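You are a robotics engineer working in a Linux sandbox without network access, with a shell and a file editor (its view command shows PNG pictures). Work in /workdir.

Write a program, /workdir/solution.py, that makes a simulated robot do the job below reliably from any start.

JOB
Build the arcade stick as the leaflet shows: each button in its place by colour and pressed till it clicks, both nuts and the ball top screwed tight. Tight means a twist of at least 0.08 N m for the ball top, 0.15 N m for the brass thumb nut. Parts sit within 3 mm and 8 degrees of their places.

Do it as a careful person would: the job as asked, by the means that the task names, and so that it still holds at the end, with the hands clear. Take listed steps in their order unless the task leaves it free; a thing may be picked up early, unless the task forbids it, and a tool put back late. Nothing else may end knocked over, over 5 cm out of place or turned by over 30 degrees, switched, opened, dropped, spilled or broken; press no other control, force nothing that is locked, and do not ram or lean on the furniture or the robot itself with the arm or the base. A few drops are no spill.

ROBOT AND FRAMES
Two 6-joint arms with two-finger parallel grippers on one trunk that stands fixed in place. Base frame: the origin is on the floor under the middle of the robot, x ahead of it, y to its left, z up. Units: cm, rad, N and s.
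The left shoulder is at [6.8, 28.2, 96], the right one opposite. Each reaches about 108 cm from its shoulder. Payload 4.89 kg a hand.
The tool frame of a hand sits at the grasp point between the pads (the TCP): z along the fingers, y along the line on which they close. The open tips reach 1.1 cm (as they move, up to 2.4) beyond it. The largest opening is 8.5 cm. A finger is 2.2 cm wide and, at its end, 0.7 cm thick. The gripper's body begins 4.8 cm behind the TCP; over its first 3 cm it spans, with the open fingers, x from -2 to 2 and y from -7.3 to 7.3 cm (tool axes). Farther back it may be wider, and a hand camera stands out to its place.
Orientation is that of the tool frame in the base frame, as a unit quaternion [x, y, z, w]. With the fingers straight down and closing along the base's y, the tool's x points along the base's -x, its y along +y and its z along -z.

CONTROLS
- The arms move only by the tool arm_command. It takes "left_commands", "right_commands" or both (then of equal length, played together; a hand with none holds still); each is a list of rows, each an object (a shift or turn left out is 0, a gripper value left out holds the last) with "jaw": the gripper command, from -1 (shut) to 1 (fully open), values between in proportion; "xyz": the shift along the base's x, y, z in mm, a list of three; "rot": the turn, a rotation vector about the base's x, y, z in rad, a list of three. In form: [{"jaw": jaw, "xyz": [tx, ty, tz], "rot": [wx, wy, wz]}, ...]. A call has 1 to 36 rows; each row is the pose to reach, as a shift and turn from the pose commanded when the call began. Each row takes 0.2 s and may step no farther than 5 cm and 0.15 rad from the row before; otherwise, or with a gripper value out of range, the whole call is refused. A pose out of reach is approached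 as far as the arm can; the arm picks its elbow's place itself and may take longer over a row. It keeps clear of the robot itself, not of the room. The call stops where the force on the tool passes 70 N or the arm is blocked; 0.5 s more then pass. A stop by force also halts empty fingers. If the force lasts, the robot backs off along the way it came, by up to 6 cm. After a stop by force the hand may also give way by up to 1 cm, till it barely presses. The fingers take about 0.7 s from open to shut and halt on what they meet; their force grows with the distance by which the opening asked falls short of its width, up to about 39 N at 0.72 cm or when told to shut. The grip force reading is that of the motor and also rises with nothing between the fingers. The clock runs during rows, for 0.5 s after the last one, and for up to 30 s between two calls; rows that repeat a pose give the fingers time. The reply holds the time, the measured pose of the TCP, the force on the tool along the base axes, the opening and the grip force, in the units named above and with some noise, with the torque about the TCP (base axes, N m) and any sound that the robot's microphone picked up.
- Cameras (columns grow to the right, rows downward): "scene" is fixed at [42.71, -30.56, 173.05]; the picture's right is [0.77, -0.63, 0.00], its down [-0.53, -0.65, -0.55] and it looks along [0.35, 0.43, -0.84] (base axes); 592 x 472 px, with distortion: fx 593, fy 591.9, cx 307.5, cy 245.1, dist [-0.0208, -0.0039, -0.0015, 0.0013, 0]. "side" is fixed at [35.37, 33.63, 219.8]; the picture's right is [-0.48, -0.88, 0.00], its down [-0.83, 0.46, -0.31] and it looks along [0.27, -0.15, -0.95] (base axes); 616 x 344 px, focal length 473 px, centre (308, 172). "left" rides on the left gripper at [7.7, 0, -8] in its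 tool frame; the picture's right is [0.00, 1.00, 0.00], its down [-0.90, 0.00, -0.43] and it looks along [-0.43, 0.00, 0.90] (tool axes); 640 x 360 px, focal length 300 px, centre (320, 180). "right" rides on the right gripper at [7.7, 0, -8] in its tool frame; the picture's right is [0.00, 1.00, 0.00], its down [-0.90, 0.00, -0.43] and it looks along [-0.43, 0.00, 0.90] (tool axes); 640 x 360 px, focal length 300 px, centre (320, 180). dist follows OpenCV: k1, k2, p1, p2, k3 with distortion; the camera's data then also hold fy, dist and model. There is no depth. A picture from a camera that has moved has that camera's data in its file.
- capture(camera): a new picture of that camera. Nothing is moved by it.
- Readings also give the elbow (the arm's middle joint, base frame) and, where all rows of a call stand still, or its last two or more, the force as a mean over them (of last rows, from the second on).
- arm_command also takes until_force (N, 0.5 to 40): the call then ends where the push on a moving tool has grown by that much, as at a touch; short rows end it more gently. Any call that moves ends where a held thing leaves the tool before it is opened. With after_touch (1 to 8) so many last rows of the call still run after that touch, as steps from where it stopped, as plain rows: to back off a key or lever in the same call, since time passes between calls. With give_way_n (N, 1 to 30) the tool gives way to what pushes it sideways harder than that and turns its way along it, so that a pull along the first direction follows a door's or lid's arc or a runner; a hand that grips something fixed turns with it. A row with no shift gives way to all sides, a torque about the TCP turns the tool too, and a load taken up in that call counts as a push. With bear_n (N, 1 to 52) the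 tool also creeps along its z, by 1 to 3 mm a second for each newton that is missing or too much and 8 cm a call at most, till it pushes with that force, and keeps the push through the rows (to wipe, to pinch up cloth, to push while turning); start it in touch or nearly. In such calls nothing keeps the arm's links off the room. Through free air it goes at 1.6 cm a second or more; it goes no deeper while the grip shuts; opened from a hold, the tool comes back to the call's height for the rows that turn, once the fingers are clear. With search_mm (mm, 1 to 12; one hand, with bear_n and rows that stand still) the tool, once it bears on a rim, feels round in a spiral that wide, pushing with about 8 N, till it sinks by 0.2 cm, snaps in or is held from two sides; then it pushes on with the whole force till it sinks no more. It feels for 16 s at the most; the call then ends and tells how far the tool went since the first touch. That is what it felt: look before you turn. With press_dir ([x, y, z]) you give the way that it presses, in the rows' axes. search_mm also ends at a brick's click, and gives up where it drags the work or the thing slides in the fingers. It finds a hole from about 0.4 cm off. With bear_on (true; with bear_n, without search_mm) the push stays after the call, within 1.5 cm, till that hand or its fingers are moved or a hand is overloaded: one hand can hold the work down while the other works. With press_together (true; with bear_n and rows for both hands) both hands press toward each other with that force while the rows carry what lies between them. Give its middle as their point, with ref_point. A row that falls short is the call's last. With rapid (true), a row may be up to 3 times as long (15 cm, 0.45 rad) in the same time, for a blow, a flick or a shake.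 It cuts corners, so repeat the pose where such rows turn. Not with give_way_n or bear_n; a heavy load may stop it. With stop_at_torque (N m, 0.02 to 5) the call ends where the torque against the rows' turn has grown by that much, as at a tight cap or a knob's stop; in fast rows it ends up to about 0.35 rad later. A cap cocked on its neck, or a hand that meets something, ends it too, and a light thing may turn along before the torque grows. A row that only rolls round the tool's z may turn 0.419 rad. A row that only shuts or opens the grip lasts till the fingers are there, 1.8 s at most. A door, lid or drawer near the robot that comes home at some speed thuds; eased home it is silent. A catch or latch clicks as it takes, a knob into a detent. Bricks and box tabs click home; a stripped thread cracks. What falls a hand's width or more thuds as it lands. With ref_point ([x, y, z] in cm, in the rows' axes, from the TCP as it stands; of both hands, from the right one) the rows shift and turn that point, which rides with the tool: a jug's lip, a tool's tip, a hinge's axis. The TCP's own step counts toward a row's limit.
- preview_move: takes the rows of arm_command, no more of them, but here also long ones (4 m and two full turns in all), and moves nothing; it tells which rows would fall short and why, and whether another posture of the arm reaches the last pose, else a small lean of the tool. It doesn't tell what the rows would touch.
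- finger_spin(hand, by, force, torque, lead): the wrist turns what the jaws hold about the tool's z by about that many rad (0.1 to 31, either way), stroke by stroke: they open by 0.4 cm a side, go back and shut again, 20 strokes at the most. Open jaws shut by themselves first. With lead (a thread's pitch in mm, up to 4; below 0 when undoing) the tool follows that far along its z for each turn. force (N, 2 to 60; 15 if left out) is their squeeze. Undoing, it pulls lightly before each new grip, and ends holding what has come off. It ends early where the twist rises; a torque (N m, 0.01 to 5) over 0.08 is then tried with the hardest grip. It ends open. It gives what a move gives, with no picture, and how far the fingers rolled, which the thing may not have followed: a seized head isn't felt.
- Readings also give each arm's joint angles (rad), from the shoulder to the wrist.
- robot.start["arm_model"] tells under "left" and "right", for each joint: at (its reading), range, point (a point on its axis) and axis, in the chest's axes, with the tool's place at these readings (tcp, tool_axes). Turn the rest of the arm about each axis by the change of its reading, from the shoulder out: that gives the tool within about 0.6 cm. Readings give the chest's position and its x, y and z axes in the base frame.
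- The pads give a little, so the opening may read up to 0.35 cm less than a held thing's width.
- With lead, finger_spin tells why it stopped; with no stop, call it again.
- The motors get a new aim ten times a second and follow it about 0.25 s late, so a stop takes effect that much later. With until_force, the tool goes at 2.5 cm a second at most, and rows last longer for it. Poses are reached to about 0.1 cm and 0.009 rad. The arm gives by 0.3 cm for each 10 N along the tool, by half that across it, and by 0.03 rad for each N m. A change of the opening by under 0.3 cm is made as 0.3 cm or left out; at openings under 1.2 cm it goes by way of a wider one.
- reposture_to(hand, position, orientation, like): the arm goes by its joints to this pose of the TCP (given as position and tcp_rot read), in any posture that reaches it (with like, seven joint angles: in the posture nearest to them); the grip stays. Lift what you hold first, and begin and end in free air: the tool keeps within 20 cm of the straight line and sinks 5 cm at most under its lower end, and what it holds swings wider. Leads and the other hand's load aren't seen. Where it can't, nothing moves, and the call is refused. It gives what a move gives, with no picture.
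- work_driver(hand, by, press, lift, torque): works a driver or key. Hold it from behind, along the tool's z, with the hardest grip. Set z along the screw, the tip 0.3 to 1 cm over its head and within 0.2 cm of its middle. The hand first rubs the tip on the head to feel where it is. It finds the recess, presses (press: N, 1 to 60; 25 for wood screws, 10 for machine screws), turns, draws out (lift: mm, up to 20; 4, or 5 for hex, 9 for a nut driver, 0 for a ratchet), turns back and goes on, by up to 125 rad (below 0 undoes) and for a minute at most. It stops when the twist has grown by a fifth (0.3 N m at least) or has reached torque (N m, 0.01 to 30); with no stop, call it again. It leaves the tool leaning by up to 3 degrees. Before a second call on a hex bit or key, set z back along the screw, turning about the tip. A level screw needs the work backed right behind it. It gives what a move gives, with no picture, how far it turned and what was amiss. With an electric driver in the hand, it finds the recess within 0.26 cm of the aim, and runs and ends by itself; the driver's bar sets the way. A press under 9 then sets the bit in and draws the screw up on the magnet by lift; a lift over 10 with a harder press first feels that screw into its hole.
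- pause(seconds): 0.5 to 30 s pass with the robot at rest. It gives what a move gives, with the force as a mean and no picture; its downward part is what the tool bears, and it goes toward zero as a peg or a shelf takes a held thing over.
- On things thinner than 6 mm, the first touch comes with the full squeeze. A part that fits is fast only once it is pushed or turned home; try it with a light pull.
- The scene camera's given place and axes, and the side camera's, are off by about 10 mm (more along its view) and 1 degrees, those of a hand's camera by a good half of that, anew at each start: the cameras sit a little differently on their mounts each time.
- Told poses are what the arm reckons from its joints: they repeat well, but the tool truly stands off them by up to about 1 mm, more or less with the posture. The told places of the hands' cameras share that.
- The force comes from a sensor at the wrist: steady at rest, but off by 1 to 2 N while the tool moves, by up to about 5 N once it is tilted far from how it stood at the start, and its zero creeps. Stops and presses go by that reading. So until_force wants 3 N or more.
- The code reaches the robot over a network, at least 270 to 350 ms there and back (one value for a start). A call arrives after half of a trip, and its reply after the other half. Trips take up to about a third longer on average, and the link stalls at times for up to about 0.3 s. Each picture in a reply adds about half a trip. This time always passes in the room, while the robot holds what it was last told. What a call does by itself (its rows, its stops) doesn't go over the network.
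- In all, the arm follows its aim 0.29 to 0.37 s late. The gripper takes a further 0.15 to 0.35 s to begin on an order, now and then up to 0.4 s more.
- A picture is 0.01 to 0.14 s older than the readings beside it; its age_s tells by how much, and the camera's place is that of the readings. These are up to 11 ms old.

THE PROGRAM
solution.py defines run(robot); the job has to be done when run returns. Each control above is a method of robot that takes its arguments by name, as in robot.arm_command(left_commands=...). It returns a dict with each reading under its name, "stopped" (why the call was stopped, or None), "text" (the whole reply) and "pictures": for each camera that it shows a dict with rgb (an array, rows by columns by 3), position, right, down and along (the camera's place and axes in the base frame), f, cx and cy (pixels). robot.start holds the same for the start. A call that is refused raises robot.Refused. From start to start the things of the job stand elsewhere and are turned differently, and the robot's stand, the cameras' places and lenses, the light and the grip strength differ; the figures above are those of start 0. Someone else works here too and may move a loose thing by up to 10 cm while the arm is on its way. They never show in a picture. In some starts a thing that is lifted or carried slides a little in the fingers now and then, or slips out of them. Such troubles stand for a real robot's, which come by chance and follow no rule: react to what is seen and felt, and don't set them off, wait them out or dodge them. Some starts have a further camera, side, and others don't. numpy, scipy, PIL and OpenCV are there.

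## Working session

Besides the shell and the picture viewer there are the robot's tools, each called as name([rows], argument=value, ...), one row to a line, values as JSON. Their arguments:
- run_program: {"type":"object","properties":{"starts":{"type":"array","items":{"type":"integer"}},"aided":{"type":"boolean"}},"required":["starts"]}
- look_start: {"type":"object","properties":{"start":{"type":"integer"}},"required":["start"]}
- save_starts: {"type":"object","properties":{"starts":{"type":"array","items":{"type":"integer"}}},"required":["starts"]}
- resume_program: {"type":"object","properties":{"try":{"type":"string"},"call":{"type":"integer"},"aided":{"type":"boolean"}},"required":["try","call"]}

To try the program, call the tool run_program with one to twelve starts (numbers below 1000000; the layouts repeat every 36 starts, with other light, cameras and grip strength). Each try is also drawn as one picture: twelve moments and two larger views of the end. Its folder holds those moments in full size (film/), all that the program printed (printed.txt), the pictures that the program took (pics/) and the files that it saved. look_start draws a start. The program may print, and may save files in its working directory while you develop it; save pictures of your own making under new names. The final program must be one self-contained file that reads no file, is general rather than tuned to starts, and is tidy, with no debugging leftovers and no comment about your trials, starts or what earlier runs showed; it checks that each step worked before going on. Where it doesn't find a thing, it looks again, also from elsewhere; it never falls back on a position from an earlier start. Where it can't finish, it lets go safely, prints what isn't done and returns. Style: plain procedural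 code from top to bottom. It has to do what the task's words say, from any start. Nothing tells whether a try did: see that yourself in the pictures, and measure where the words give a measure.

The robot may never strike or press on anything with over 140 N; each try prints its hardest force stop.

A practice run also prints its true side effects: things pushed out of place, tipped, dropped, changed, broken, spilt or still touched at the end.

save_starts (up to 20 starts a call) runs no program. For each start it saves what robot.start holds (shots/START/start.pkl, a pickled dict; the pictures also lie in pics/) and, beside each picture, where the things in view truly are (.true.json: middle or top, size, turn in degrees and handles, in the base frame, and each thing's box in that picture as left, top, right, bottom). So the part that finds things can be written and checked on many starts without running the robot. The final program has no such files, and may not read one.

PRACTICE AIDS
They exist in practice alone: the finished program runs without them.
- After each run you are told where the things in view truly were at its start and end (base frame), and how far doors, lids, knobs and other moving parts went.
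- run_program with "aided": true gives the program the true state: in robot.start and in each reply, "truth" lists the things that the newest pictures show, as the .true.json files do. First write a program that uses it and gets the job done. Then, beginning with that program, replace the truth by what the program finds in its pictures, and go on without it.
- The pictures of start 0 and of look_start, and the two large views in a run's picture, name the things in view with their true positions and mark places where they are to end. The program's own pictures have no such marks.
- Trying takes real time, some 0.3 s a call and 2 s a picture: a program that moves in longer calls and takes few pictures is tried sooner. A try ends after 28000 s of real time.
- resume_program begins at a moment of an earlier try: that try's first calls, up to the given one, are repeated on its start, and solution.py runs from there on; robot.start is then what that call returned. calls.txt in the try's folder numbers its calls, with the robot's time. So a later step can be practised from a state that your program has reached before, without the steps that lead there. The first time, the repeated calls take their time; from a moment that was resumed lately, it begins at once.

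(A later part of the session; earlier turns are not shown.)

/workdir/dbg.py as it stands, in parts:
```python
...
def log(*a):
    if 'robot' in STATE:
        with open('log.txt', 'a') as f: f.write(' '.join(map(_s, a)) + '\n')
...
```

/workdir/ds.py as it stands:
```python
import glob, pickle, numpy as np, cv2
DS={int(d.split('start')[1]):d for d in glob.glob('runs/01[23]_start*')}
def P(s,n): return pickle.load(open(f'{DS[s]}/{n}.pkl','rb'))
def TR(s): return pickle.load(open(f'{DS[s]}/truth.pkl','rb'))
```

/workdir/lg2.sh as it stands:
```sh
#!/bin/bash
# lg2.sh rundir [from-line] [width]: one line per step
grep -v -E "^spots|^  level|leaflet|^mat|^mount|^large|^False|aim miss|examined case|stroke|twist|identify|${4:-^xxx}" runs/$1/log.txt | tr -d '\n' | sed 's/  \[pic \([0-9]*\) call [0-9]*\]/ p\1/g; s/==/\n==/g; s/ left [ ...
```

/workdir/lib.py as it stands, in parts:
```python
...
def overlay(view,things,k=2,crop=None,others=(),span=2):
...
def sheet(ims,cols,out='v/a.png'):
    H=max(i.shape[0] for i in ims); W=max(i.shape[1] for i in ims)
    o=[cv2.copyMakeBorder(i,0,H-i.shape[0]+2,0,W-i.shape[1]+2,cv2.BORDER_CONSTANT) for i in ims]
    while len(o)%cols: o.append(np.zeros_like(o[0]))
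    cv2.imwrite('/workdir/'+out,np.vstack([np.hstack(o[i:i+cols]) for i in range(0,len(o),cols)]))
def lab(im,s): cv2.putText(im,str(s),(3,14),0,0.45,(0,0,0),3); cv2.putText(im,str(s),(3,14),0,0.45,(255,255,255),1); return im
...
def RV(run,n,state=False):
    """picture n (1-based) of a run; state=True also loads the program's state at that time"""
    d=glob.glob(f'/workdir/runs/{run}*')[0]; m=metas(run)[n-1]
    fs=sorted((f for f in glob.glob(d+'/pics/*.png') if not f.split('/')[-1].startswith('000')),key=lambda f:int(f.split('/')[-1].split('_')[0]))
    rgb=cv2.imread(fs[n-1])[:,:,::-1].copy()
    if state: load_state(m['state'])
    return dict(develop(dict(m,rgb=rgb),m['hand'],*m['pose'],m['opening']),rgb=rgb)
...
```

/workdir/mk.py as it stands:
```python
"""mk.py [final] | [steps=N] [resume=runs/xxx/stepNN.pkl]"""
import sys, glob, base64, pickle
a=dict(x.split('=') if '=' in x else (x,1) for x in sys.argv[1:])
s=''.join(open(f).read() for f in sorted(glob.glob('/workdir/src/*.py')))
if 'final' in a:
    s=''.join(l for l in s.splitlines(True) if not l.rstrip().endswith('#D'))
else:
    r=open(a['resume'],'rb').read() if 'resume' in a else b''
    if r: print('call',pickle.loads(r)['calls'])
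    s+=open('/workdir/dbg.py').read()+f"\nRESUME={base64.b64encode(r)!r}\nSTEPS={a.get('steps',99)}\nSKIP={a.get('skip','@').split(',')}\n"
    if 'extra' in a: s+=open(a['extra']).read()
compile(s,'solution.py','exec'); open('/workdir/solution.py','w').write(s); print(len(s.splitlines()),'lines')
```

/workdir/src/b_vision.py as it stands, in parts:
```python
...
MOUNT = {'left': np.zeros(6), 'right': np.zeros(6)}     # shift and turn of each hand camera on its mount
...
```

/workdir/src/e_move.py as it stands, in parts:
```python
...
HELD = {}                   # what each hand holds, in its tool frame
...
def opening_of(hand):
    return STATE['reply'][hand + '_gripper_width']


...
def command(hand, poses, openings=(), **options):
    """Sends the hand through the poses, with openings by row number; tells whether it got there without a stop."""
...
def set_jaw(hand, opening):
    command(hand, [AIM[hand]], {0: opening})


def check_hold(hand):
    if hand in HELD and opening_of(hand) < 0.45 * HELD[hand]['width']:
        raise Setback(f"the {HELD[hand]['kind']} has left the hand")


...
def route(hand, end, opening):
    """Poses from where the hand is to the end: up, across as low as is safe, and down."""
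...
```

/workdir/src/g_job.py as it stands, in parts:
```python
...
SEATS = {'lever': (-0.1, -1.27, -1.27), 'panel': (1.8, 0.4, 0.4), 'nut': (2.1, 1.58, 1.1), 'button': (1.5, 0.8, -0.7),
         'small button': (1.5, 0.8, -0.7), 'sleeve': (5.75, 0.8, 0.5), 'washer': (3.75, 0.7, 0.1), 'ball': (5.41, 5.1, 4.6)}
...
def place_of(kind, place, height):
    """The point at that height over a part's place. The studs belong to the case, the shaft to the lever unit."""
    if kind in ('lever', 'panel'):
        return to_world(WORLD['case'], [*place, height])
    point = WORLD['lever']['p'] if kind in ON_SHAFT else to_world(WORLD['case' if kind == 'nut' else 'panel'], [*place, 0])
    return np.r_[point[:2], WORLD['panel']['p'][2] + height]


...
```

View /workdir/v/a.png

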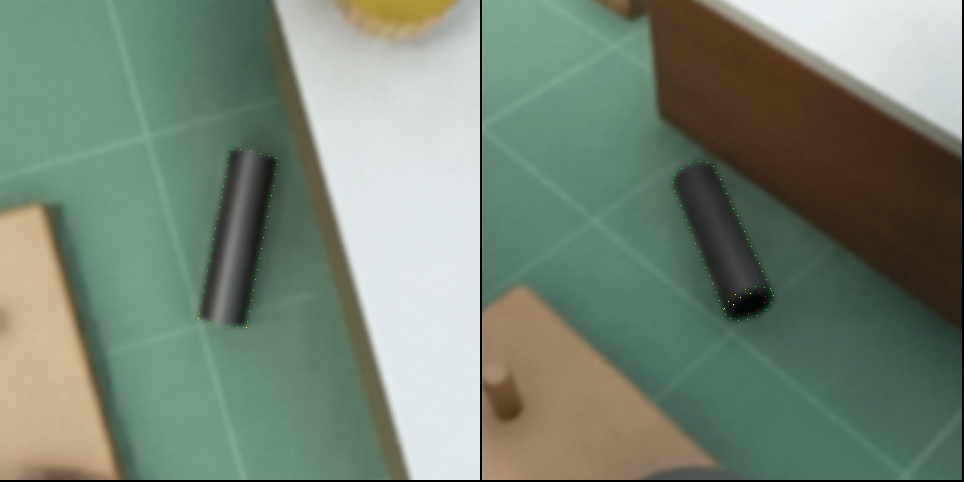

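```bash
cd /workdir && cat > x_drop.py <<'E'

_insert = insert
def insert(plan, place):
    hand = plan['hand']; kind = HELD[hand]['kind']
    if kind in DROPS:
        DROPS.remove(kind)
        rng = np.random.default_rng(int(1e4 * MOUNT['left'][0] ** 2) + 7 * len(kind) + ord(kind[0]))
        if rng.random() < 0.7:
            over = (4.5 if kind == 'panel' else SEATS[kind][0]) + 1.8
            R = plan['set_R']; p = place_of(kind, place, over) - R @ HELD[hand]['p']
            poses = route(hand, (p, R), opening_of(hand)); f = rng.uniform(0.0, 0.7)
            n = max(1, int(len(poses) * f)); log('DROP', kind, f, poses[n - 1][0])
            command(hand, poses[:n + 2], {n - 1: HELD[hand]['opening'] + 0.3})
            set_jaw(hand, 0)
            check_hold(hand)
            log('DROP FAILED')
    return _insert(plan, place)
DROPS = ['nut', 'small button', 'button', 'sleeve', 'washer', 'ball']
E
cp -r src src_bak5; python3 mk.py extra=x_drop.py
```

```text
1995 lines
```

run_program(starts=[56,59,60,64,70,71])

```text
start 56: the program ran to its end; ended at 2800 s after 1021 calls; force stops 0; side effects: none; picture: runs/025_start56/film.png
truly, at the start (base frame, cm): arcade stick case middle [86.4, 20.0, 78.9], turned -90.0 degrees; lever unit middle [67.8, 43.3, 79.8], turned -95.0 degrees; button panel middle [87.4, 51.0, 78.0], turned -90.0 degrees; shaft sleeve middle [63.1, 40.1, 77.7], turned -88.0 degrees; dust washer middle [68.9, 23.5, 77.9], turned -90.0 degrees; arcade button middle [98.1, -22.6, 77.1], turned -47.0 degrees; arcade button middle [79.4, -0.5, 77.1], turned -90.0 degrees; arcade button middle [94.4, -0.5, 77.1], turned -90.0 degrees; arcade button middle [86.9, -14.1, 77.1], turned -90.0 degrees; arcade button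 middle [81.8, -7.4, 77.1], turned -60.0 degrees; arcade button middle [88.8, -9.4, 77.1], turned -85.0 degrees; arcade button middle [86.9, -20.9, 77.1], turned -90.0 degrees; arcade button middle [102.6, -5.1, 76.8], turned 145.0 degrees; small arcade button middle [94.4, -14.1, 77.1], turned -90.0 degrees; small arcade button middle [86.9, -0.5, 77.1], turned -90.0 degrees; ball top middle [68.9, 18.0, 78.3], turned -90.0 degrees
truly, at the end (base frame, cm): arcade stick case middle [86.4, 20.0, 78.9], turned -90.0 degrees; lever unit middle [85.8, 27.8, 80.6], turned 179.0 degrees; button panel middle [86.4, 19.9, 81.0], turned -90.0 degrees; shaft sleeve middle [85.8, 27.8, 81.7], turned -148.0 degrees; dust washer middle [85.8, 27.8, 81.3], turned -67.0 degrees; arcade button middle [83.7, 13.5, 80.5], turned -66.0 degrees; arcade button middle [87.7, 17.2, 80.5], turned -44.0 degrees; arcade button middle [83.7, 17.3, 80.5], turned -15.0 degrees; arcade button middle [87.1, 9.6, 80.5], turned -6.0 degrees; arcade button middle [82.2, 21.1, 80.5], turned -66.0 degrees; arcade button middle [87.7, 13.4, 80.5], turned -63.0 degrees; arcade button middle [86.2, 21.0, 80.5], turned 82.0 degrees; arcade button middle [83.1, 9.7, 80.5], turned -55.0 degrees; small arcade button middle [91.9, 17.2, 80.5], turned -151.0 degrees; small arcade button middle [91.9, 13.4, 80.5], turned -125.0 degrees; ball top middle [85.8, 27.8, 85.8], turned 35.0 degrees
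Trouble with the brass nut at (-13.1, -7.0): the nut has left the hand.
Trouble with the white small button at (2.7, 5.5): the small button has left the hand.
Trouble with the white small button at (6.5, 5.5): no loose white small button was found.
Trouble with the teal button at (-1.1, -0.2): the button has left the hand.
Trouble with the yellow button at (6.5, 1.3): the button has left the hand.
Trouble with the black sleeve at (-7.8, -0.6): the sleeve has left the hand.
Trouble with the grey washer at (-7.8, -0.6): the washer has left the hand.
Trouble with the grey washer at (-7.8, -0.6): the washer can not be reached.
Trouble with the red ball at (-7.8, -0.6): the ball has left the hand.
The arcade stick is built.

start 59: the program ran to its end; ended at 2206 s after 882 calls; force stops 1, the hardest at 70 N; side effects: none; picture: runs/025_start59/film.png
truly, at the start (base frame, cm): arcade stick case middle [71.4, 20.0, 78.9], turned -90.0 degrees; lever unit middle [50.7, 45.6, 79.8], turned -56.0 degrees; button panel middle [72.4, 51.0, 78.0], turned -90.0 degrees; shaft sleeve middle [58.7, 15.5, 77.7], turned -93.0 degrees; dust washer middle [53.9, 23.5, 77.9], turned -90.0 degrees; arcade button middle [80.5, -22.2, 77.1], turned 37.0 degrees; arcade button middle [64.4, -0.5, 77.1], turned -90.0 degrees; arcade button middle [76.3, 2.9, 77.1], turned -92.0 degrees; arcade button middle [66.1, -18.7, 77.1], turned -121.0 degrees; arcade button middle [58.2, -5.7, 77.1], turned -151.0 degrees; arcade button middle [66.3, -7.7, 77.1], turned 98.0 degrees; arcade button middle [72.0, -24.7, 77.1], turned 65.0 degrees; arcade button middle [80.0, -8.9, 77.1], turned -167.0 degrees; small arcade button middle [83.6, -15.7, 77.1], turned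 -150.0 degrees; small arcade button middle [69.9, 0.7, 77.1], turned -132.0 degrees; ball top middle [48.4, 14.2, 77.3], turned 52.0 degrees
truly, at the end (base frame, cm): arcade stick case middle [71.4, 19.9, 78.9], turned -90.0 degrees; lever unit middle [70.8, 27.7, 80.6], turned 179.0 degrees; button panel middle [71.5, 20.0, 81.0], turned -90.0 degrees; shaft sleeve middle [70.9, 27.8, 81.7], turned 160.0 degrees; dust washer middle [70.8, 27.7, 81.3], turned -104.0 degrees; arcade button middle [71.3, 21.1, 80.5], turned -165.0 degrees; arcade button middle [68.2, 9.7, 80.5], turned 4.0 degrees; arcade button middle [68.8, 17.3, 80.5], turned -32.0 degrees; arcade button middle [72.2, 9.7, 80.5], turned -141.0 degrees; arcade button middle [67.3, 21.1, 80.5], turned -117.0 degrees; arcade button middle [72.8, 13.5, 80.5], turned 85.0 degrees; arcade button middle [68.8, 13.5, 80.5], turned 40.0 degrees; arcade button middle [72.8, 17.3, 80.5], turned -170.0 degrees; small arcade button middle [77.0, 13.5, 80.5], turned -72.0 degrees; small arcade button middle [77.0, 17.3, 80.5], turned -108.0 degrees; ball top middle [70.8, 27.7, 85.8], turned -106.0 degrees
Trouble with the brass nut at (-13.1, -7.0): the nut has left the hand.
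Trouble with the white small button at (2.7, 5.5): the small button has left the hand.
Trouble with the teal button at (-1.1, -0.2): the button has left the hand.
Trouble with the black sleeve at (-7.8, -0.6): the sleeve has left the hand.
Trouble with the grey washer at (-7.8, -0.6): the washer has left the hand.
Trouble with the red ball at (-7.8, -0.6): the ball has left the hand.
Trouble with the red ball at (-7.8, -0.6): the ball is no longer between the pads.
The arcade stick is built.

start 60: the program ran to its end; ended at 2125 s after 833 calls; force stops 0; side effects: none; picture: runs/025_start60/film.png
truly, at the start (base frame, cm): arcade stick case middle [76.6, 11.2, 78.9], turned -90.0 degrees; lever unit middle [55.7, 50.9, 79.8], turned -35.0 degrees; button panel middle [77.6, 42.2, 78.0], turned -90.0 degrees; shaft sleeve middle [52.5, 22.9, 77.7], turned 44.0 degrees; dust washer middle [59.1, 14.6, 77.9], turned -90.0 degrees; arcade button middle [91.5, -33.5, 77.1], turned 27.0 degrees; arcade button middle [69.6, -8.0, 77.1], turned -20.0 degrees; arcade button middle [84.7, -9.3, 77.1], turned -90.0 degrees; arcade button middle [81.3, -24.2, 77.1], turned -119.0 degrees; arcade button middle [70.6, -17.3, 77.1], turned 17.0 degrees; arcade button middle [76.3, -17.6, 77.1], turned -69.0 degrees; arcade button middle [74.9, -37.7, 76.6], turned 177.0 degrees; arcade button middle [89.0, -17.0, 77.1], turned -159.0 degrees; small arcade button middle [91.5, -23.1, 77.1], turned -22.0 degrees; small arcade button middle [77.2, -9.3, 77.1], turned -90.0 degrees; ball top middle [57.6, 6.2, 78.3], turned 155.0 degrees
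truly, at the end (base frame, cm): arcade stick case middle [76.6, 11.2, 78.9], turned -90.0 degrees; lever unit middle [76.0, 19.0, 80.6], turned 179.0 degrees; button panel middle [76.6, 11.2, 81.0], turned -90.0 degrees; shaft sleeve middle [76.0, 19.1, 81.7], turned 48.0 degrees; dust washer middle [76.0, 19.0, 81.3], turned -38.0 degrees; arcade button middle [76.4, 12.3, 80.5], turned 40.0 degrees; arcade button middle [77.9, 8.5, 80.5], turned 23.0 degrees; arcade button middle [73.9, 8.5, 80.5], turned -57.0 degrees; arcade button middle [72.4, 12.3, 80.5], turned -96.0 degrees; arcade button middle [77.3, 0.9, 80.5], turned -8.0 degrees; arcade button middle [77.9, 4.7, 80.5], turned -98.0 degrees; arcade button middle [73.9, 4.7, 80.5], turned -126.0 degrees; arcade button middle [73.3, 0.9, 80.5], turned -96.0 degrees; small arcade button middle [82.1, 8.4, 80.5], turned 21.0 degrees; small arcade button middle [82.1, 4.6, 80.5], turned -98.0 degrees; ball top middle [76.0, 19.0, 85.8], turned -140.0 degrees
Trouble with the teal button at (-1.1, -0.2): the button has left the hand.
Trouble with the teal button at (6.5, -2.7): no loose teal button was found.
Trouble with the teal button at (6.5, -2.7): no loose teal button was found.
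Trouble with the teal button at (6.5, -2.7): the button has left the hand.
Trouble with the black sleeve at (-7.8, -0.6): the sleeve has left the hand.
Trouble with the grey washer at (-7.8, -0.6): the washer has left the hand.
Trouble with the grey washer at (-7.8, -0.6): the fingers met something beside the washer.
Trouble with the grey washer at (-7.8, -0.6): the hand was stopped on its way.
While letting go: the washer has left the hand.
Trouble with the grey washer at (-7.8, -0.6): the washer has left the hand.
The arcade stick is built.

start 64: the program ran to its end; ended at 1610 s after 592 calls; force stops 0; side effects: none; picture: runs/025_start64/film.png
truly, at the start (base frame, cm): arcade stick case middle [71.4, 20.0, 78.9], turned -90.0 degrees; lever unit middle [52.7, 47.1, 79.8], turned 139.0 degrees; button panel middle [72.4, 51.0, 78.0], turned -90.0 degrees; shaft sleeve middle [57.1, 27.4, 77.7], turned -67.0 degrees; dust washer middle [53.9, 23.5, 77.9], turned -90.0 degrees; arcade button middle [89.1, -24.9, 76.6], turned -88.0 degrees; arcade button middle [64.4, -0.5, 77.1], turned -90.0 degrees; arcade button middle [83.4, -0.2, 77.1], turned -127.0 degrees; arcade button middle [69.3, -19.2, 77.1], turned -174.0 degrees; arcade button middle [62.9, -9.6, 77.1], turned -154.0 degrees; arcade button middle [76.5, -8.9, 77.1], turned -156.0 degrees; arcade button middle [71.6, -24.9, 77.1], turned 167.0 degrees; arcade button middle [85.7, -6.1, 77.1], turned -18.0 degrees; small arcade button middle [83.3, -18.7, 77.1], turned 76.0 degrees; small arcade button middle [77.2, 1.0, 77.1], turned 31.0 degrees; ball top middle [48.1, 18.8, 77.3], turned -79.0 degrees
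truly, at the end (base frame, cm): arcade stick case middle [71.4, 20.1, 78.9], turned -90.0 degrees; lever unit middle [70.8, 27.9, 80.6], turned -1.0 degrees; button panel middle [71.4, 20.2, 81.0], turned -90.0 degrees; shaft sleeve middle [70.7, 27.9, 81.7], turned -63.0 degrees; dust washer middle [70.8, 27.9, 81.3], turned -86.0 degrees; arcade button middle [71.2, 21.3, 80.5], turned -82.0 degrees; arcade button middle [72.7, 17.5, 80.5], turned -75.0 degrees; arcade button middle [72.7, 13.7, 80.5], turned -159.0 degrees; arcade button middle [67.2, 21.3, 80.5], turned -139.0 degrees; arcade button middle [72.1, 9.9, 80.5], turned -177.0 degrees; arcade button middle [68.7, 17.5, 80.5], turned -165.0 degrees; arcade button middle [68.7, 13.7, 80.5], turned -122.0 degrees; arcade button middle [68.1, 9.9, 80.5], turned 54.0 degrees; small arcade button middle [76.9, 17.5, 80.5], turned 94.0 degrees; small arcade button middle [76.9, 13.7, 80.5], turned 53.0 degrees; ball top middle [70.8, 27.9, 85.8], turned -72.0 degrees
Trouble with the teal button at (-1.1, -0.2): the button has left the hand.
Trouble with the grey washer at (-7.8, -0.6): the washer has left the hand.
Trouble with the red ball at (-7.8, -0.6): the ball has left the hand.
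The arcade stick is built.

start 70: the program ran to its end; ended at 1819 s after 670 calls; force stops 0; side effects: none; picture: runs/025_start70/film.png
truly, at the start (base frame, cm): arcade stick case middle [81.4, 25.0, 78.9], turned -90.0 degrees; lever unit middle [63.6, 47.9, 79.8], turned -45.0 degrees; button panel middle [82.4, 56.0, 78.0], turned -90.0 degrees; shaft sleeve middle [63.0, 7.2, 77.7], turned 136.0 degrees; dust washer middle [63.9, 28.5, 77.9], turned -90.0 degrees; arcade button middle [90.7, -14.0, 77.1], turned -156.0 degrees; arcade button middle [69.1, 5.2, 77.1], turned 100.0 degrees; arcade button middle [91.4, 6.0, 77.1], turned -75.0 degrees; arcade button middle [77.2, -8.0, 77.1], turned 23.0 degrees; arcade button middle [69.7, -4.1, 77.1], turned -100.0 degrees; arcade button middle [83.0, 1.7, 77.1], turned -158.0 degrees; arcade button middle [77.1, -14.7, 77.1], turned 70.0 degrees; arcade button middle [87.1, -3.6, 77.1], turned -7.0 degrees; small arcade button middle [95.9, -7.9, 77.1], turned 8.0 degrees; small arcade button middle [78.8, 7.3, 77.1], turned -86.0 degrees; ball top middle [63.9, 23.0, 78.3], turned -90.0 degrees
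truly, at the end (base frame, cm): arcade stick case middle [81.4, 24.9, 78.9], turned -90.0 degrees; lever unit middle [80.9, 32.7, 80.6], turned -1.0 degrees; button panel middle [81.4, 25.0, 81.0], turned -90.0 degrees; shaft sleeve middle [80.9, 32.7, 81.7], turned -170.0 degrees; dust washer middle [80.9, 32.6, 81.3], turned 145.0 degrees; arcade button middle [78.7, 18.5, 80.5], turned -178.0 degrees; arcade button middle [82.7, 22.3, 80.5], turned 87.0 degrees; arcade button middle [78.7, 22.3, 80.5], turned -68.0 degrees; arcade button middle [82.1, 14.7, 80.5], turned 98.0 degrees; arcade button middle [77.2, 26.1, 80.5], turned -79.0 degrees; arcade button middle [82.7, 18.5, 80.5], turned 178.0 degrees; arcade button middle [81.2, 26.1, 80.5], turned 100.0 degrees; arcade button middle [78.1, 14.7, 80.5], turned 71.0 degrees; small arcade button middle [86.9, 22.2, 80.5], turned 116.0 degrees; small arcade button middle [86.9, 18.4, 80.5], turned -36.0 degrees; ball top middle [80.9, 32.7, 85.8], turned -73.0 degrees
Trouble with the white small button at (2.7, 5.5): the small button has left the hand.
Trouble with the black sleeve at (-7.8, -0.6): the sleeve has left the hand.
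Trouble with the grey washer at (-7.8, -0.6): the washer has left the hand.
Trouble with the grey washer at (-7.8, -0.6): the washer has left the hand.
Trouble with the grey washer at (-7.8, -0.6): the washer has left the hand.
The arcade stick is built.

start 71: the program ran to its end; ended at 1910 s after 741 calls; force stops 0; side effects: none; picture: runs/025_start71/film.png
truly, at the start (base frame, cm): arcade stick case middle [71.4, 15.0, 78.9], turned -90.0 degrees; lever unit middle [50.9, 36.2, 79.8], turned 25.0 degrees; button panel middle [72.4, 46.0, 78.0], turned -90.0 degrees; shaft sleeve middle [58.4, 7.1, 77.7], turned 69.0 degrees; dust washer middle [53.9, 18.5, 77.9], turned -90.0 degrees; arcade button middle [79.3, -32.3, 76.8], turned 18.0 degrees; arcade button middle [64.4, -5.5, 77.1], turned -90.0 degrees; arcade button middle [79.4, -5.5, 77.1], turned -90.0 degrees; arcade button middle [66.4, -18.0, 77.1], turned 98.0 degrees; arcade button middle [64.4, -12.3, 77.1], turned -90.0 degrees; arcade button middle [76.0, -11.3, 77.1], turned 95.0 degrees; arcade button middle [73.8, -24.1, 77.1], turned -112.0 degrees; arcade button middle [82.7, -12.7, 77.1], turned 170.0 degrees; small arcade button middle [84.0, -20.5, 77.1], turned 87.0 degrees; small arcade button middle [71.9, -5.5, 77.1], turned -90.0 degrees; ball top middle [57.4, 13.3, 77.3], turned -76.0 degrees
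truly, at the end (base frame, cm): arcade stick case middle [71.4, 14.9, 78.9], turned -90.0 degrees; button panel middle [71.3, 15.0, 81.0], turned -90.0 degrees; shaft sleeve middle [70.7, 22.8, 81.7], turned 65.0 degrees; dust washer middle [70.8, 22.8, 81.3], turned -78.0 degrees; arcade button middle [68.6, 8.5, 80.5], turned 114.0 degrees; arcade button middle [68.0, 4.7, 80.5], turned 6.0 degrees; arcade button middle [72.6, 8.4, 80.5], turned -60.0 degrees; arcade button middle [72.0, 4.6, 80.5], turned 173.0 degrees; arcade button middle [67.1, 16.1, 80.5], turned -78.0 degrees; arcade button middle [68.6, 12.3, 80.5], turned 87.0 degrees; arcade button middle [71.1, 16.1, 80.5], turned -72.0 degrees; arcade button middle [72.6, 12.2, 80.5], turned 167.0 degrees; small arcade button middle [76.8, 8.4, 80.5], turned 97.0 degrees; small arcade button middle [76.8, 12.2, 80.5], turned -111.0 degrees; ball top middle [70.8, 22.7, 85.8], turned -77.0 degrees; brass thumb nut middle [78.4, 1.8, 82.3], turned 66.0 degrees
Trouble with the brass nut at (-13.1, -7.0): the nut is not where it was.
Trouble with the brass nut at (-13.1, -7.0): the nut has left the hand.
Trouble with the white small button at (2.7, 5.5): the small button has left the hand.
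Trouble with the grey washer at (-7.8, -0.6): the washer has left the hand.
Trouble with the grey washer at (-7.8, -0.6): the washer has left the hand.
Trouble with the red ball at (-7.8, -0.6): the ball has left the hand.
The arcade stick is built.
```

```bash
cd /workdir; ./lg2.sh 025_start59 3 1500 | tail -3; grep -n -v "None \[\]" runs/025_start59/moves.txt | grep -i -E "70|blocked|limit" | grep -i -v "until_force" | grep -i -E "stop|force" | cut -c1-500 | tail -5
```

```text
== the red ball at (-7.8, -0.6) try 1 call 715 t 1756.90 real 3162 ! 716 (stops so far: 1, the hardest at 70 N) p193 ! 718 (stops so far: 1, the hardest at 70 N) p194examined panel [71.56 19.99 81.26] -89.83 0.93 ! 720 (stops so far: 1, the hardest at 70 N) p195 ! 722 (stops so far: 1, the hardest at 70 N) p196 seen [ 0. -0.06 0.41] 0.17 0.00 ! 724 (stops so far: 1, the hardest at 70 N) p197 ! 726 (stops so far: 1, the hardest at 70 N) p198 ! 728 (stops so far: 1, the hardest at 70 N) p199 hole contrast 0.03 [ 0.51 -0.86 -0.03]inspected red [67.39 25.69 82.76] (ball [67.44 25.22 82.98] 11 1.19 0.03)rearrange ball 11 [73.4 46. 77.36]take left ball lean [ 5.46 -6. 0. ] cost 0.23 roll 3.00 ! 730 (stops so far: 1, the hardest at 70 N) p200 hover [-0.01 -0.03 -0.02] 0.52 0.85 ! 733 (stops so far: 1, the hardest at 70 N) width 3.65 landing [0.06 0.03 0.03] ! 734 (stops so far: 1, the hardest at 70 N) ! 735 (stops so far: 1, the hardest at 70 N) p201 in hand [-0. -0.01 -0. ] [ 0. -0.15 -0. ] 0.37 ! 737 (stops so far: 1, the hardest at 70 N) set down 0.07 ! 739 (stops so far: 1, the hardest at 70 N) ! 740 (stops so far: 1, the hardest at 70 N) ! 741 (stops so far: 1, the hardest at 70 N) p202 ! 743 (stops so far: 1, the hardest at 70 N) p203 ! 745 (stops so far: 1, the hardest at 70 N) p204 hole contrast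 0.00 [0.64 0. 0.77]inspected red [73.43 46.05 77.44] (ball [73.81 46.12 77.3 ] 0 1.13 0.05)take left ball lean [0. 0. 0.] cost 0.09 roll -6.74 ! 747 (stops so far: 1, the hardest at 
== the red ball at (-7.8, -0.6) try 2 call 761 t 1863.30 real 3343 ! 762 (stops so far: 1, the hardest at 70 N) p207 ! 764 (stops so far: 1, the hardest at 70 N) p208examined panel [71.6 20. 81.25] -89.81 0.86 ! 766 (stops so far: 1, the hardest at 70 N) p209 ! 768 (stops so far: 1, the hardest at 70 N) p210 seen [ 0.04 -0.01 0.43] 0.20 0.00 ! 770 (stops so far: 1, the hardest at 70 N) ! 771 (stops so far: 1, the hardest at 70 N) p211 ! 773 (stops so far: 1, the hardest at 70 N) p212 ! 775 (stops so far: 1, the hardest at 70 N) p213 ! 777 (stops so far: 1, the hardest at 70 N) ! 778 (stops so far: 1, the hardest at 70 N) p214 ! 780 (stops so far: 1, the hardest at 70 N) p215 ! 782 (stops so far: 1, the hardest at 70 N) p216 ! 784 (stops so far: 1, the hardest at 70 N) p217 ! 786 (stops so far: 1, the hardest at 70 N) p218 ! 788 (stops so far: 1, the hardest at 70 N) p219 ! 790 (stops so far: 1, the hardest at 70 N) p220 ! 792 (stops so far: 1, the hardest at 70 N) p221 ! 794 (stops so far: 1, the hardest at 70 N) p222 ! 796 (stops so far: 1, the hardest at 70 N) p223 ! 798 (stops so far: 1, the hardest at 70 N) p224 ! 800 (stops so far: 1, the hardest at 70 N) p225 ! 802 (stops so far: 1, the hardest at 70 N) p226 hole contrast 1.10 [-0.82 0.27 -0.5 ]inspected red [84.65 24. 77.3 ] (ball [84.48 23.99 77.26] 120 1.25 0.09)rearrange ball 120 [70.91 15.4 83.05]take left ball lean [ 6. 22. 92.79] cost 13.14 roll 0.45 ! 804 (stops so far: 1, the hardest at 70 N) ! 805 (stops so fa

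638:876 2193.90 left 1 {0: 4.38} {} [70.84 27.73 87.14] miss [0.02 0.03 0.03] [-0.03 -0.08  0.3 ] F (0.30 -0.50 0.30) w 4.39 None (stops so far: 1, the hardest at 70 N)
639:877 2195.40 left 3 () {} [70.81 27.67 90.66] miss [-0.01 -0.03  0.05] [-0.03 -0.08  0.3 ] F (0.50 0.10 0.10) w 4.44 None (stops so far: 1, the hardest at 70 N)
640:878 2197.50 left 5 {0: 8.5} {} [70.1  24.95 94.57] miss [ 0.03 -0.04  0.03] [-0.09 -0.03  0.4 ] F (-0.20 0.00 0.60) w 8.52 None (stops so far: 1, the hardest at 70 N)
641:880 2202.00 left 16 {0: 8.5} {} [67.91 27.71 94.6 ] miss [-0.04 -0.04  0.06] [-0.04  0.07  0.34] F (0.60 -1.00 0.40) w 8.52 None (stops so far: 1, the hardest at 70 N)
642:882 2205.70 left 11 () {} [ 45.97  53.92 110.04] miss [-0.03 -0.08  0.04] [ 0.23 -0.11  0.34] F (0.40 0.00 0.30) w 8.52 None (stops so far: 1, the hardest at 70 N)
```

```bash
cd /workdir && ./lg2.sh 025_start60 3 1300 | grep -E "washer" 
```

```text
== the grey washer at (-7.8, -0.6) try 0 call 662 t 1688.20 real 2874 p193 p194inspected grey [59.1 14.7 77.8] (washer [59.11 14.71 77.89] 0 1.24 0)take left washer lean [0.1 0. 0. ] cost 0.31 roll 5.81 p195 hover [ 0.02 -0.01 -0. ] 0.78 0.82 width 3.77 landing [0.04 0.05 0.01]DROP washer 0.33 [62.51 15.59 83.95]TROUBLE the washer has left the hand
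== the grey washer at (-7.8, -0.6) try 1 call 674 t 1711.20 real 2902 p196 p197examined panel [76.57 11.22 81.17] -90.32 0.91 p198 p199 seen [ 0.03 -0. -0.02] 0.12 0.46 p200 p201 p202inspected grey [65.34 16.39 77.1 ] (washer [61.96 15.72 76.45] 24 1.04 0.00)rearrange washer 24 [60.6 29.2 76.45]take left washer lean [ 24. -24. 23.53] cost 34.31 roll 13.99 p203 hover [-0.02 -0. -0. ] 0.68 0.02TROUBLE the fingers met something beside the washer
== the grey washer at (-7.8, -0.6) try 2 call 693 t 1757.80 real 2962 p204 p205examined panel [76.57 11.22 81.16] -90.31 0.90 p206 p207 seen [ 0.02 0. -0.03] 0.12 0.46 p208 p209inspected grey [61.96 15.72 76.45] (washer [61.96 15.71 76.42] 23 0.94 0.02)rearrange washer 23 [60.6 29.2 76.44]take left washer lean [ 0. 0. 23.1] cost 47.46 roll 12.48 p210 hover [ 0.02 -0.02 0. ] 0.74 0.00 width 3.71 landing [-0.05 0.04 -0.01] p211 in hand [ 0. 0.01 -0. ] [-0.12 0.17 0.05] 0.74 set down -0.00 p212 p213inspected grey [60.54 29.18 76.43] (washer [60.31 29.22 75.69] 0 1.27 0.01)take left washer lean [0.1 0. 0. ] cost 0.34 roll 7.62 p214 hover [ 0.01 -0.01 0. ] 0.78 0.82 width 3.51 landing [0.04 0.03 0.01] ! 727 (stopped in row 14 (left hand): the held thing left the tool; the commanded pose is now the measured one)TROUBLE the hand was stopped on its way
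== the grey washer at (-7.8, -0.6) try 3 call 728 t 1830.80 real 3071 p215 p216examined panel [76.58 11.23 81.15] -90.31 0.85 p217 p218 seen [-0.02 -0.02 -0.04] 0.18 0.63 p219 p220inspected grey [48.96 8.72 76.2 ] None p221 p222 p223TROUBLE the washer has left the hand
== the grey washer at (-7.8, -0.6) try 4 call 750 t 1880.20 real 3126 p224 p225examined panel [76.57 11.2 81.16] -90.32 0.87 p226 p227 seen [ 0.01 -0.02 -0. ] 0.15 0.63 p228 p229 p230 hole contrast 0.01 [-0.9 -0.3 -0.31]inspected grey [59.23 11.97 78.1 ] None p231 p232inspected grey [71.98 15.97 82.36] (washer [75.05 16.73 81.26] 0 1.37 0.00)take left washer lean [0.03 0. 0. ] cost 1.73 roll 83.97 p233 hover [-0. -0. 0.01] 0.82 0.74 width 3.51 landing [-0.02 0.02 0.02] p234 in hand [ 0.01 -0.01 -0.01] [ 0. -0.38 0. ] 0.75 base [0.01 0. 0. ] 0.01 0.91 short -0.06 [ 0.04 -0.05 -0.06] p235 p236 seen [ 0. -0.02 0.02] 0.90 0.98
```

```bash
cd /workdir && sed -i 's/^grep -v -E "/grep -v -E "^  ! [0-9]* .stops so far|/' lg2.sh && grep -n "stops so far" runs/025_start59/moves.txt | head -2 | cut -c1-700; n=$(grep -n "stops so far" runs/025_start59/moves.txt | head -1 | cut -d: -f1); sed -n "$((n-5)),$((n-1))p" runs/025_start59/moves.txt | cut -c1-300; ./lg2.sh 025_start59 3 1700 | tail -6 | head -6
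```

```text
505:690 1708.60 left 1 {0: 0} {} [64.39 27.06 83.5 ] miss [-0.03 -0.01  0.14] [-0.12  0.11 -0.  ] F (0.00 -0.10 2.20) w 3.77 stopped in row 1 (left hand): the force on the tool passed its limit at 70 N (the readings are from after the stop); the commanded pose is now the measured one (stops so far: 1, the hardest at 70 N stopped in row 1 (left hand): the force on the tool passed its limit at 70 N (the readings are from after the stop); the commanded pose is now the measured one)
506:691 1710.20 left 3 () {} [64.38 27.07 86.57] miss [-0.01  0.01  0.07] [0. 0. 0.] F (0.20 0.10 0.40) w 3.77 None (stops so far: 1, the hardest at 70 N)
682 1692.50 left 16 {0: 8.5} {} [62.99 27.92 92.97] miss [0.04 0.05 0.01] [ 0.19 -0.09  0.3 ] F (0.20 -1.30 0.30) w 8.52 None ()
684 1697.00 left 16 {0: 8.5} {} [64.9  23.16 92.89] miss [ 0.01 -0.03 -0.07] [0.26 0.13 0.25] F (-0.40 -0.40 0.90) w 8.52 None ()
686 1702.30 left 12 {0: 4.7} {} [64.44 27.07 86.45] miss [ 0.04  0.02 -0.09] [ 0.01 -0.32  0.3 ] F (0.20 0.00 0.80) w 4.73 None ()
688 1705.30 left 8 () {'until_force': 5.0} [64.41 27.09 83.49] miss [ 0.01  0.05 -0.05] [ 0.01 -0.32  0.41] F (0.00 0.40 1.30) w 4.73 None ()
689 1707.20 left 7 () {'until_force': 3.0} [64.42 27.07 83.36] miss [0.02 0.03 0.17] [ 0.01 -0.32  0.41] F (0.10 -0.50 1.20) w 4.73 stopped in row 5 (left hand): the force on the tool changed by as much as was asked; the commanded pose now lies on the row's line, as far along as the tool got (stoppe
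== the grey washer at (-7.8, -0.6) try 0 call 659 t 1648.50 real 3017 p175 p176inspected grey [53.9 23.5 77.8] (washer [54.02 23.49 77.96] 0 1.23 0)take left washer lean [0.19 0. 0. ] cost 0.30 roll 4.48 p177 hover [ 0.02 -0.02 0.01] 0.71 0.81 width 3.79 landing [0.05 0.01 0.03]DROP washer 0.51 [64.13 26.05 86.38]TROUBLE the washer has left the hand
== the grey washer at (-7.8, -0.6) try 1 call 671 t 1672.20 real 3048 p178 p179examined panel [71.55 20. 81.26] -89.83 0.91 p180 p181 seen [-0.01 -0.01 0.02] 0.07 0.45 p182 p183 p184inspected grey [66.97 26.79 82.75] (washer [64.4 27.05 81.38] 0 1.35 0)take left washer lean [0.02 0. 0. ] cost 1.62 roll 7.18 p185 hover [-0. -0.01 0. ] 0.82 0.84 width 3.77 landing [-0.01 0.02 -0.04] p186 in hand [ 0.07 -0. 0.04] [ 0.01 -0.23 0. ] 0.78 base [-0. -0. -0.] 0.02 0.92 short -0.04 [ 0.05 0.01 -0.04] p187 p188 seen [-0.01 0.02 0.02] 0.82 0.98
== the red ball at (-7.8, -0.6) try 0 call 701 t 1727.80 real 3125 p189 p190 p191 hole contrast 0.00 [0.64 0. 0.77]inspected red [48.46 14.15 77.32] (ball [48.53 14.15 77.31] 0 1.29 0.04)take left ball lean [0. 0. 0.] cost 0.08 roll 1.50 p192 hover [ 0. -0. 0.01] 0.81 0.92 width 3.36 landing [0.02 0.03 0.06]DROP ball 0.66 [64.45 23.87 87.8 ]TROUBLE the ball has left the hand
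== the red ball at (-7.8, -0.6) try 1 call 715 t 1756.90 real 3162 p193 p194examined panel [71.56 19.99 81.26] -89.83 0.93 p195 p196 seen [ 0. -0.06 0.41] 0.17 0.00 p197 p198 p199 hole contrast 0.03 [ 0.51 -0.86 -0.03]inspected red [67.39 25.69 82.76] (ball [67.44 25.22 82.98] 11 1.19 0.03)rearrange ball 11 [73.4 46. 77.36]take left ball lean [ 5.46 -6. 0. ] cost 0.23 roll 3.00 p200 hover [-0.01 -0.03 -0.02] 0.52 0.85 width 3.65 landing [0.06 0.03 0.03] p201 in hand [-0. -0.01 -0. ] [ 0. -0.15 -0. ] 0.37 set down 0.07 p202 p203 p204 hole contrast 0.00 [0.64 0. 0.77]inspected red [73.43 46.05 77.44] (ball [73.81 46.12 77.3 ] 0 1.13 0.05)take left ball lean [0. 0. 0.] cost 0.09 roll -6.74 p205 hover [ 0.03 -0.01 -0.01] 0.57 0.83 width 3.65 landing [ 0.01 -0.02 0.03] p206 in hand [ 0.01 -0.01 0.01] [-0. -0. -0.] 0.40 base [-0.01 -0.01 -0. ] -0.02 0.90 short 0.21 [ 0.03 -0.05 0.21] searched -0.50 [ 0.02 -0.66 -0.5 ] screw 6 6TROUBLE the ball is no longer between the pads
== the red ball at (-7.8, -0.6) try 2 call 761 t 1863.30 real 3343 p207 p208examined panel [71.6 20. 81.25] -89.81 0.86 p209 p210 seen [ 0.04 -0.01 0.43] 0.20 0.00 p211 p212 p213 p214 p215 p216 p217 p218 p219 p220 p221 p222 p223 p224 p225 p226 hole contrast 1.10 [-0.82 0.27 -0.5 ]inspected red [84.65 24. 77.3 ] (ball [84.48 23.99 77.26] 120 1.25 0.09)rearrange ball 120 [70.91 15.4 83.05]take left ball lean [ 6. 22. 92.79] cost 13.14 roll 0.45 p227 hover [-0.04 -0.02 -0.01] 0.59 0.86 width 3.41 landing [-0.06 0.03 -0.04] p228 in hand [-0.01 -0. 0.03] [ 0. -0. -0.01] 0.69 set down -0.09 p229 p230 p231 hole contrast 0.07 [ 0.65 -0.76 0.1 ]inspected red [70.86 15.37 82.96] (ball [70.64 15.47 82.89] 93 1.21 0.21)rearrange ball 93 [63.4 -3. 77.36]take left ball lean [32.53 60. 0. ] cost 6.89 roll 30.33 p232 hover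 [0. 0.01 0. ] 0.77 0.83 width 3.48 landing [-0.03 0.03 0.17] p233 in hand [-0.04 -0. 0. ] [-0. 0. -0.] 0.79 set down 0.03 p234 p235 p236 hole contrast 0.00 [0.64 0. 0.77]inspected red [63.38 -2.95 77.4 ] (ball [63.43 -3.13 77.34] 0 1.21 0.01)take left ball lean [0. 0. 0.] cost 0.09 roll -5.82 p237 hover [ 0.03 -0.02 -0.01] 0.69 0.85 width 3.36 landing [-0.03 -0.07 0.01] p238 in hand [-0.04 -0.02 0.01] [-0. 0. -0.] 0.66 base [-0.04 -0.01 0. ] -0.04 0.92 short 0.02 [ 0.01 -0.06 0.02] screw 6 6 p239 p240 seen [ 0.06 -0.02 -0.04] 0.74 0.77
```

```bash
cd /workdir && grep -E "^(72[2-9]|730) " runs/025_start60/moves.txt | cut -c1-260; ./lg2.sh 025_start60 3 1100 | grep -E "teal" | cut -c1-1100; for s in 70 71; do ./lg2.sh 025_start$s 3 900 | grep -E "^== the grey" | sed 's/examined panel[^p]*//'; done
```

```text
723 1820.20 left 8 () {'until_force': 5.0} [60.35 29.23 77.84] miss [ 0.03  0.02 -0.04] [-0.05  0.2  -0.35] F (-0.30 -0.10 0.80) w 4.73 None ()
724 1822.20 left 7 () {'until_force': 3.0} [60.36 29.27 77.69] miss [0.04 0.06 0.16] [-0.04  0.09 -0.35] F (-0.50 -0.60 1.10) w 4.73 stopped in row 6 (left hand): the force on the tool changed by as much as was asked; the commanded pose now lies on the row's l
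725 1824.30 left 1 {0: 0} {} [60.36 29.24 77.89] miss [ 0.   -0.03  0.2 ] [0. 0. 0.] F (-0.30 -0.20 5.60) w 3.51 None ()
726 1825.90 left 3 () {} [60.33 29.24 80.64] miss [-0.03 -0.03 -0.05] [-0.01  0.11  0.  ] F (-0.50 -0.10 -0.60) w 3.51 None ()
727 1829.50 left 14 () {} [76.02 19.04 88.92] miss [-0.02 -0.08  0.02] [-0.1   0.13  0.18] F (-0.80 0.00 0.70) w 1.83 stopped in row 14 (left hand): the held thing left the tool; the commanded pose is now the measured one (stopped in row 14 (left hand): the he
728 1830.80 left 2 () {} [76.01 19.04 90.95] miss [-0.01  0.    0.03] [-0.03 -0.23  0.11] F (-0.70 0.20 -0.90) w 0.00 None ()
729 1832.70 left 4 {0: 8.5} {} [76.51 11.25 95.99] miss [-0.06  0.02 -0.04] [0.17 0.02 0.08] F (-0.30 -0.10 0.20) w 8.53 None ()
== the teal button at (-1.1, -0.2) try 0 call 244 t 691.40 real 1499 p63 p64inspected teal [ 91.6 -33.55 76.5 ] (button [ 91.51 -33.47 77.07] 0 1.21 0.03)take right button lean [ 6. -6. 0.] cost 0.19 roll -1.95 p65 hover [ 0.01 -0.03 -0.01] 0.73 0.90 width 3.31 landing [-0.04 0.07 -0.06]DROP button 0.18 [ 91.35 -33.49 87.43]TROUBLE the button has left the hand
== the teal button at (-1.1, -0.2) try 1 call 257 t 724.50 real 1548 p66 p67examined panel [76.57 11.23 81.18] -90.34 0.94 p68 p69 seen [-0.04 0. 0.29] 0.22 0.00 p70 p71 p72inspected teal [ 91.53 -33.43 76.5 ] None p73 p74inspected teal [100.03 -31.43 76.5 ] (button [ 99.73 -31.26 76.57] 83 1.19 0.03)rearrange button 83 [ 61.6 -18.8 77.1]take right button lean [40.83 42. 0. ] cost 3.51 roll 15.97 p75 hover [ 0.04 -0.02 -0. ] 0.76 0.80 width 3.31 landing [-0.01 -0.02 0.06] p76 in hand [ 0.01 -0. 0.03] [-0.02 -0.38 -0.02] 0.81 set down 0.04 p77 p78inspected teal [ 61.54 -18.79 77.14] (button [ 61.56 -18.72 77.07] 0 1.22 0.04)take left button lean [0.36 0. 0. ] cost 0.03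 roll 2.67 p79 hover [-0. 0.02 -0.01] 0.69 0.72 width 3.31 landing [ 0. -0.01 -0.01] p80 in hand [-0.05 -0.02 0.02] [-0.08 -0.75 -0. ] 0.65 base [-0.01 -0.02 -0. ] 0.02 0.93 short -0.14 [ 0.02 0.02 -0.14] press 25 touch 0.14 [ 0. -0.03 0. ] True
== the teal button at (6.5, -2.7) try 0 call 410 t 1092.90 real 2100 p101 p102inspected teal [ 75.1 -37.55 76.5 ] None p103 p104 p105 p106 p107 p108 p109 p110 p111 p112 p113 p114 p115 p116 p117inspected teal [ 75.1 -37.55 76.5 ] NoneTROUBLE no loose teal button was found
== the teal button at (6.5, -2.7) try 1 call 449 t 1192.90 real 2233 p118 p119examined panel [76.56 11.22 81.18] -90.32 0.92 p120 p121 seen [-0.02 0.01 0.32] 0.19 0.00 p122 p123 p124 p125 p126 p127 p128 p129 p130 p131 p132 p133 p134 p135 p136inspected teal [ 75.1 -37.55 76.5 ] NoneTROUBLE no loose teal button was found
== the teal button at (6.5, -2.7) try 2 call 493 t 1298.90 real 2361 p137 p138examined panel [76.57 11.21 81.18] -90.31 0.93 p139 p140 seen [-0.03 0.01 0.32] 0.19 0.00 p141 p142 p143 p144 p145 p146 p147 p148 p149 p150 p151 p152 p153 p154 p155 p156 p157 p158 p159 p160inspected teal [ 75.1 -37.55 76.5 ] (button [ 74.92 -37.67 76.49] 0 0.65 0.01)take right button lean [0.25 0. 0. ] cost 0.31 roll 7.77 p161 hover [-0.01 0.02 -0. ] 0.22 0.49 width 3.16 landing [0.03 0.02 0. ] ! 552 (stopped in row 12 (right hand): the held thing left the tool; the commanded pose is now the measured one)TROUBLE the button has left the hand
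== the teal button at (6.5, -2.7) try 3 call 553 t 1445.90 real 2538 p162 p163examined panel [76.59 11.21 81.19] -90.31 0.93 p164 p165 seen [ 0.09 -0.01 0.09] 0.21 0.00 p166 p167 p168inspected teal [ 74.3 -15.45 77.1 ] (button [ 71.09 -15.11 77.14] 84 1.22 0.04)rearrange button 84 [ 65.6 -15.8 77.1]take left button lean [35.87 48. 0. ] cost 3.73 roll -7.68 p169 hover [ 0.02 -0. -0.01] 0.75 0.85 width 3.31 landing [-0.01 0.04 -0.01] p170 in hand [-0.03 -0.01 -0.01] [-0.05 0.63 -0.05] 0.86 set down -0.02 p171 p172inspected teal [ 65.62 -15.79 77.09] (button [ 65.62 -15.76 77.06] 0 1.20 0.05)take left button lean [0.28 0. 0. ] cost 0.32 roll -4.02 p173 hover [-0.01 0. -0.01] 0.67 0.71 width 3.28 landing [ 0.11 -0.07 -0.02] p174 in hand [ 0.01 -0. 0.05] [ 0. -0.57 0. ] 0.66 base [-0.01 0.02 -0. ] 0.09 0.92 short -0.12 [-0.01 -0.01 -0.12] press 25 touch 0.11 [-0.04 0.03 0.02] True
== the grey washer at (-7.8, -0.6) try 0 call 533 t 1422.40 real 2495 p135 p136 hole contrast 0.02 [ 0.19 0.77 -0.62]inspected grey [63.9 28.55 77.8 ] (washer [63.9 28.44 77.88] 0 1.24 0)take left washer lean [0.12 0. 0. ] cost 0.39 roll 51.16 p137 hover [-0.03 0.04 0. ] 0.80 0.42 width 3.76 landing [ 0.02 0.12 -0.01]DROP washer 0.03 [65.57 28.92 83.36]TROUBLE the washer has left the hand
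== the grey washer at (-7.8, -0.6) try 1 call 545 t 1448.50 real 2528 p138 p139p140 p141 seen [0.05 0.02 0.56] 0.11 0.50 p142 p143 p144inspected grey [64.97 28.81 78.1 ] (washer [67.88 31.39 75.68] 0 1.10 0.02)take left washer lean [0.1 0. 0. ] cost 0.84 roll 3.57 p145 hover [ 0.01 -0.01 -0. ] 0.62 0.31 width 3.63 landing [0.06 0.05 0.01] ! 566 (stopped in row 7 (left hand): the held thing left the tool; the commanded pose is now the measured one)TROUBLE the washer has left the hand
== the grey washer at (-7.8, -0.6) try 2 call 567 t 1498.20 real 2593 p146 p147p148 p149 seen [0.06 0.04 0.56] 0.11 0.49 p150 p151 p152inspected grey [67.89 31.42 77.1 ] (washer [68.56 31.39 75.68] 0 1.13 0.02)take left washer lean [0.04 0. 0. ] cost 3.47 roll -7.28 p153 hover [ 0.02 0.01 -0. ] 0.64 0.28 width 3.53 landing [ 0.01 0.05 -0. ] ! 587 (stopped in row 3 (left hand): the held thing left the tool; the commanded pose is now the measured one)TROUBLE the washer has left the hand
== the grey washer at (-7.8, -0.6) try 3 call 588 t 1546.20 real 2654 p154 p155p156 p157 seen [-0.02 0. -0.04] 0.11 0.46 p158 p159 p160inspected grey [68.58 31.45 77.1 ] (washer [68.67 31.96 75.68] 0 1.06 0.02)take left washer lean [0.1 0. 0. ] cost 1.67 roll -2.05 p161 hover [ 0. 0.02 -0. ] 0.66 0.30 width 3.57 landing [ 0.02 -0.05 -0.01] p162 in hand [ 0. -0. -0.01] [-0. -0.29 -0. ] 0.80 base [-0. 0.01 0. ] -0.01 0.93 short -0.06 [ 0. -0.05 -0.06] p163 p164 seen [0. 0.01 0.03] 0.87 0.98
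== the grey washer at (-7.8, -0.6) try 0 call 591 t 1517.30 real 2799 p160 p161inspected grey [53.9 18.5 77.8] (washer [53.99 18.48 77.99] 0 1.20 0)take left washer lean [0.11 0. 0. ] cost 0.30 roll -0.86 p162 hover [ 0. 0.01 -0. ] 0.69 0.82 width 3.68 landing [-0.02 -0.05 0.02]DROP washer 0.16 [57.34 19.35 84.06]TROUBLE the washer has left the hand
== the grey washer at (-7.8, -0.6) try 1 call 603 t 1541.90 real 2830 p163 p164p165 p166 seen [ 0.02 0. -0.02] 0.10 0.45 p167 p168 p169inspected grey [60.18 20.05 77.1 ] (washer [57.61 19.25 76.34] 17 0.97 0)rearrange washer 17 [57.4 38. 75.7]take left washer lean [16.8 0. 0. ] cost 2.39 roll 8.59 p170 hover [ 0.02 -0.03 0. ] 0.76 0.42 width 3.76 landing [-0.03 0.05 -0.03] p171 in hand [ 0.03 -0.01 0.01] [-0. 0.08 0. ] 0.75 set down 0.35 p172 p173inspected grey [57.39 37.98 76.05] (washer [57.37 38.03 75.79] 0 1.25 0)take left washer lean [0.03 0. 0. ] cost 0.29 roll -5.51 p174 hover [ 0.01 -0. 0. ] 0.72 0.82 width 3.60 landing [0.01 0.02 0.09] ! 638 (stopped in row 3 (left hand): the held thing left the tool; the commanded pose is now the measured one)TROUBLE the washer has left the hand
== the grey washer at (-7.8, -0.6) try 2 call 639 t 1614.60 real 2935 p175 p176p177 p178 seen [0.03 0.03 0. ] 0.08 0.45 p179 p180 p181inspected grey [57.37 38.04 77.1 ] (washer [56.99 39.38 75.8 ] 0 1.25 0)take left washer lean [0.06 0. 0. ] cost 0.29 roll 7.72 p182 hover [-0.01 0. 0.01] 0.75 0.81 width 3.72 landing [0.02 0.01 0.08] p183 in hand [-0.02 0.01 -0.01] [-0.01 -0.09 0. ] 0.76 base [0.03 0.03 0. ] -0.01 0.91 short -0.04 [ 0.03 -0.03 -0.04] p184 p185 seen [ 0.04 -0.01 0.04] 0.81 0.97
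```

```bash
cd /workdir && cat > t6.py <<'E'
from lib import *
ims=[]
for n,p in ((197,[67.44,25.22,82.98]),(198,[67.44,25.22,82.98]),(199,[67.44,25.22,82.98]),(200,[67.44,25.22,82.98]),(202,[73.81,46.12,77.3]),(203,[73.81,46.12,77.3]),(204,[73.81,46.12,77.3]),(205,[73.81,46.12,77.3])):
    v=RV('025_start59',n,True); ims.append(lab(overlay(v,[],3,(np.array(p),45)),n))
sheet(ims,4)
E
python3 t6.py
```

```text
(no output)
```

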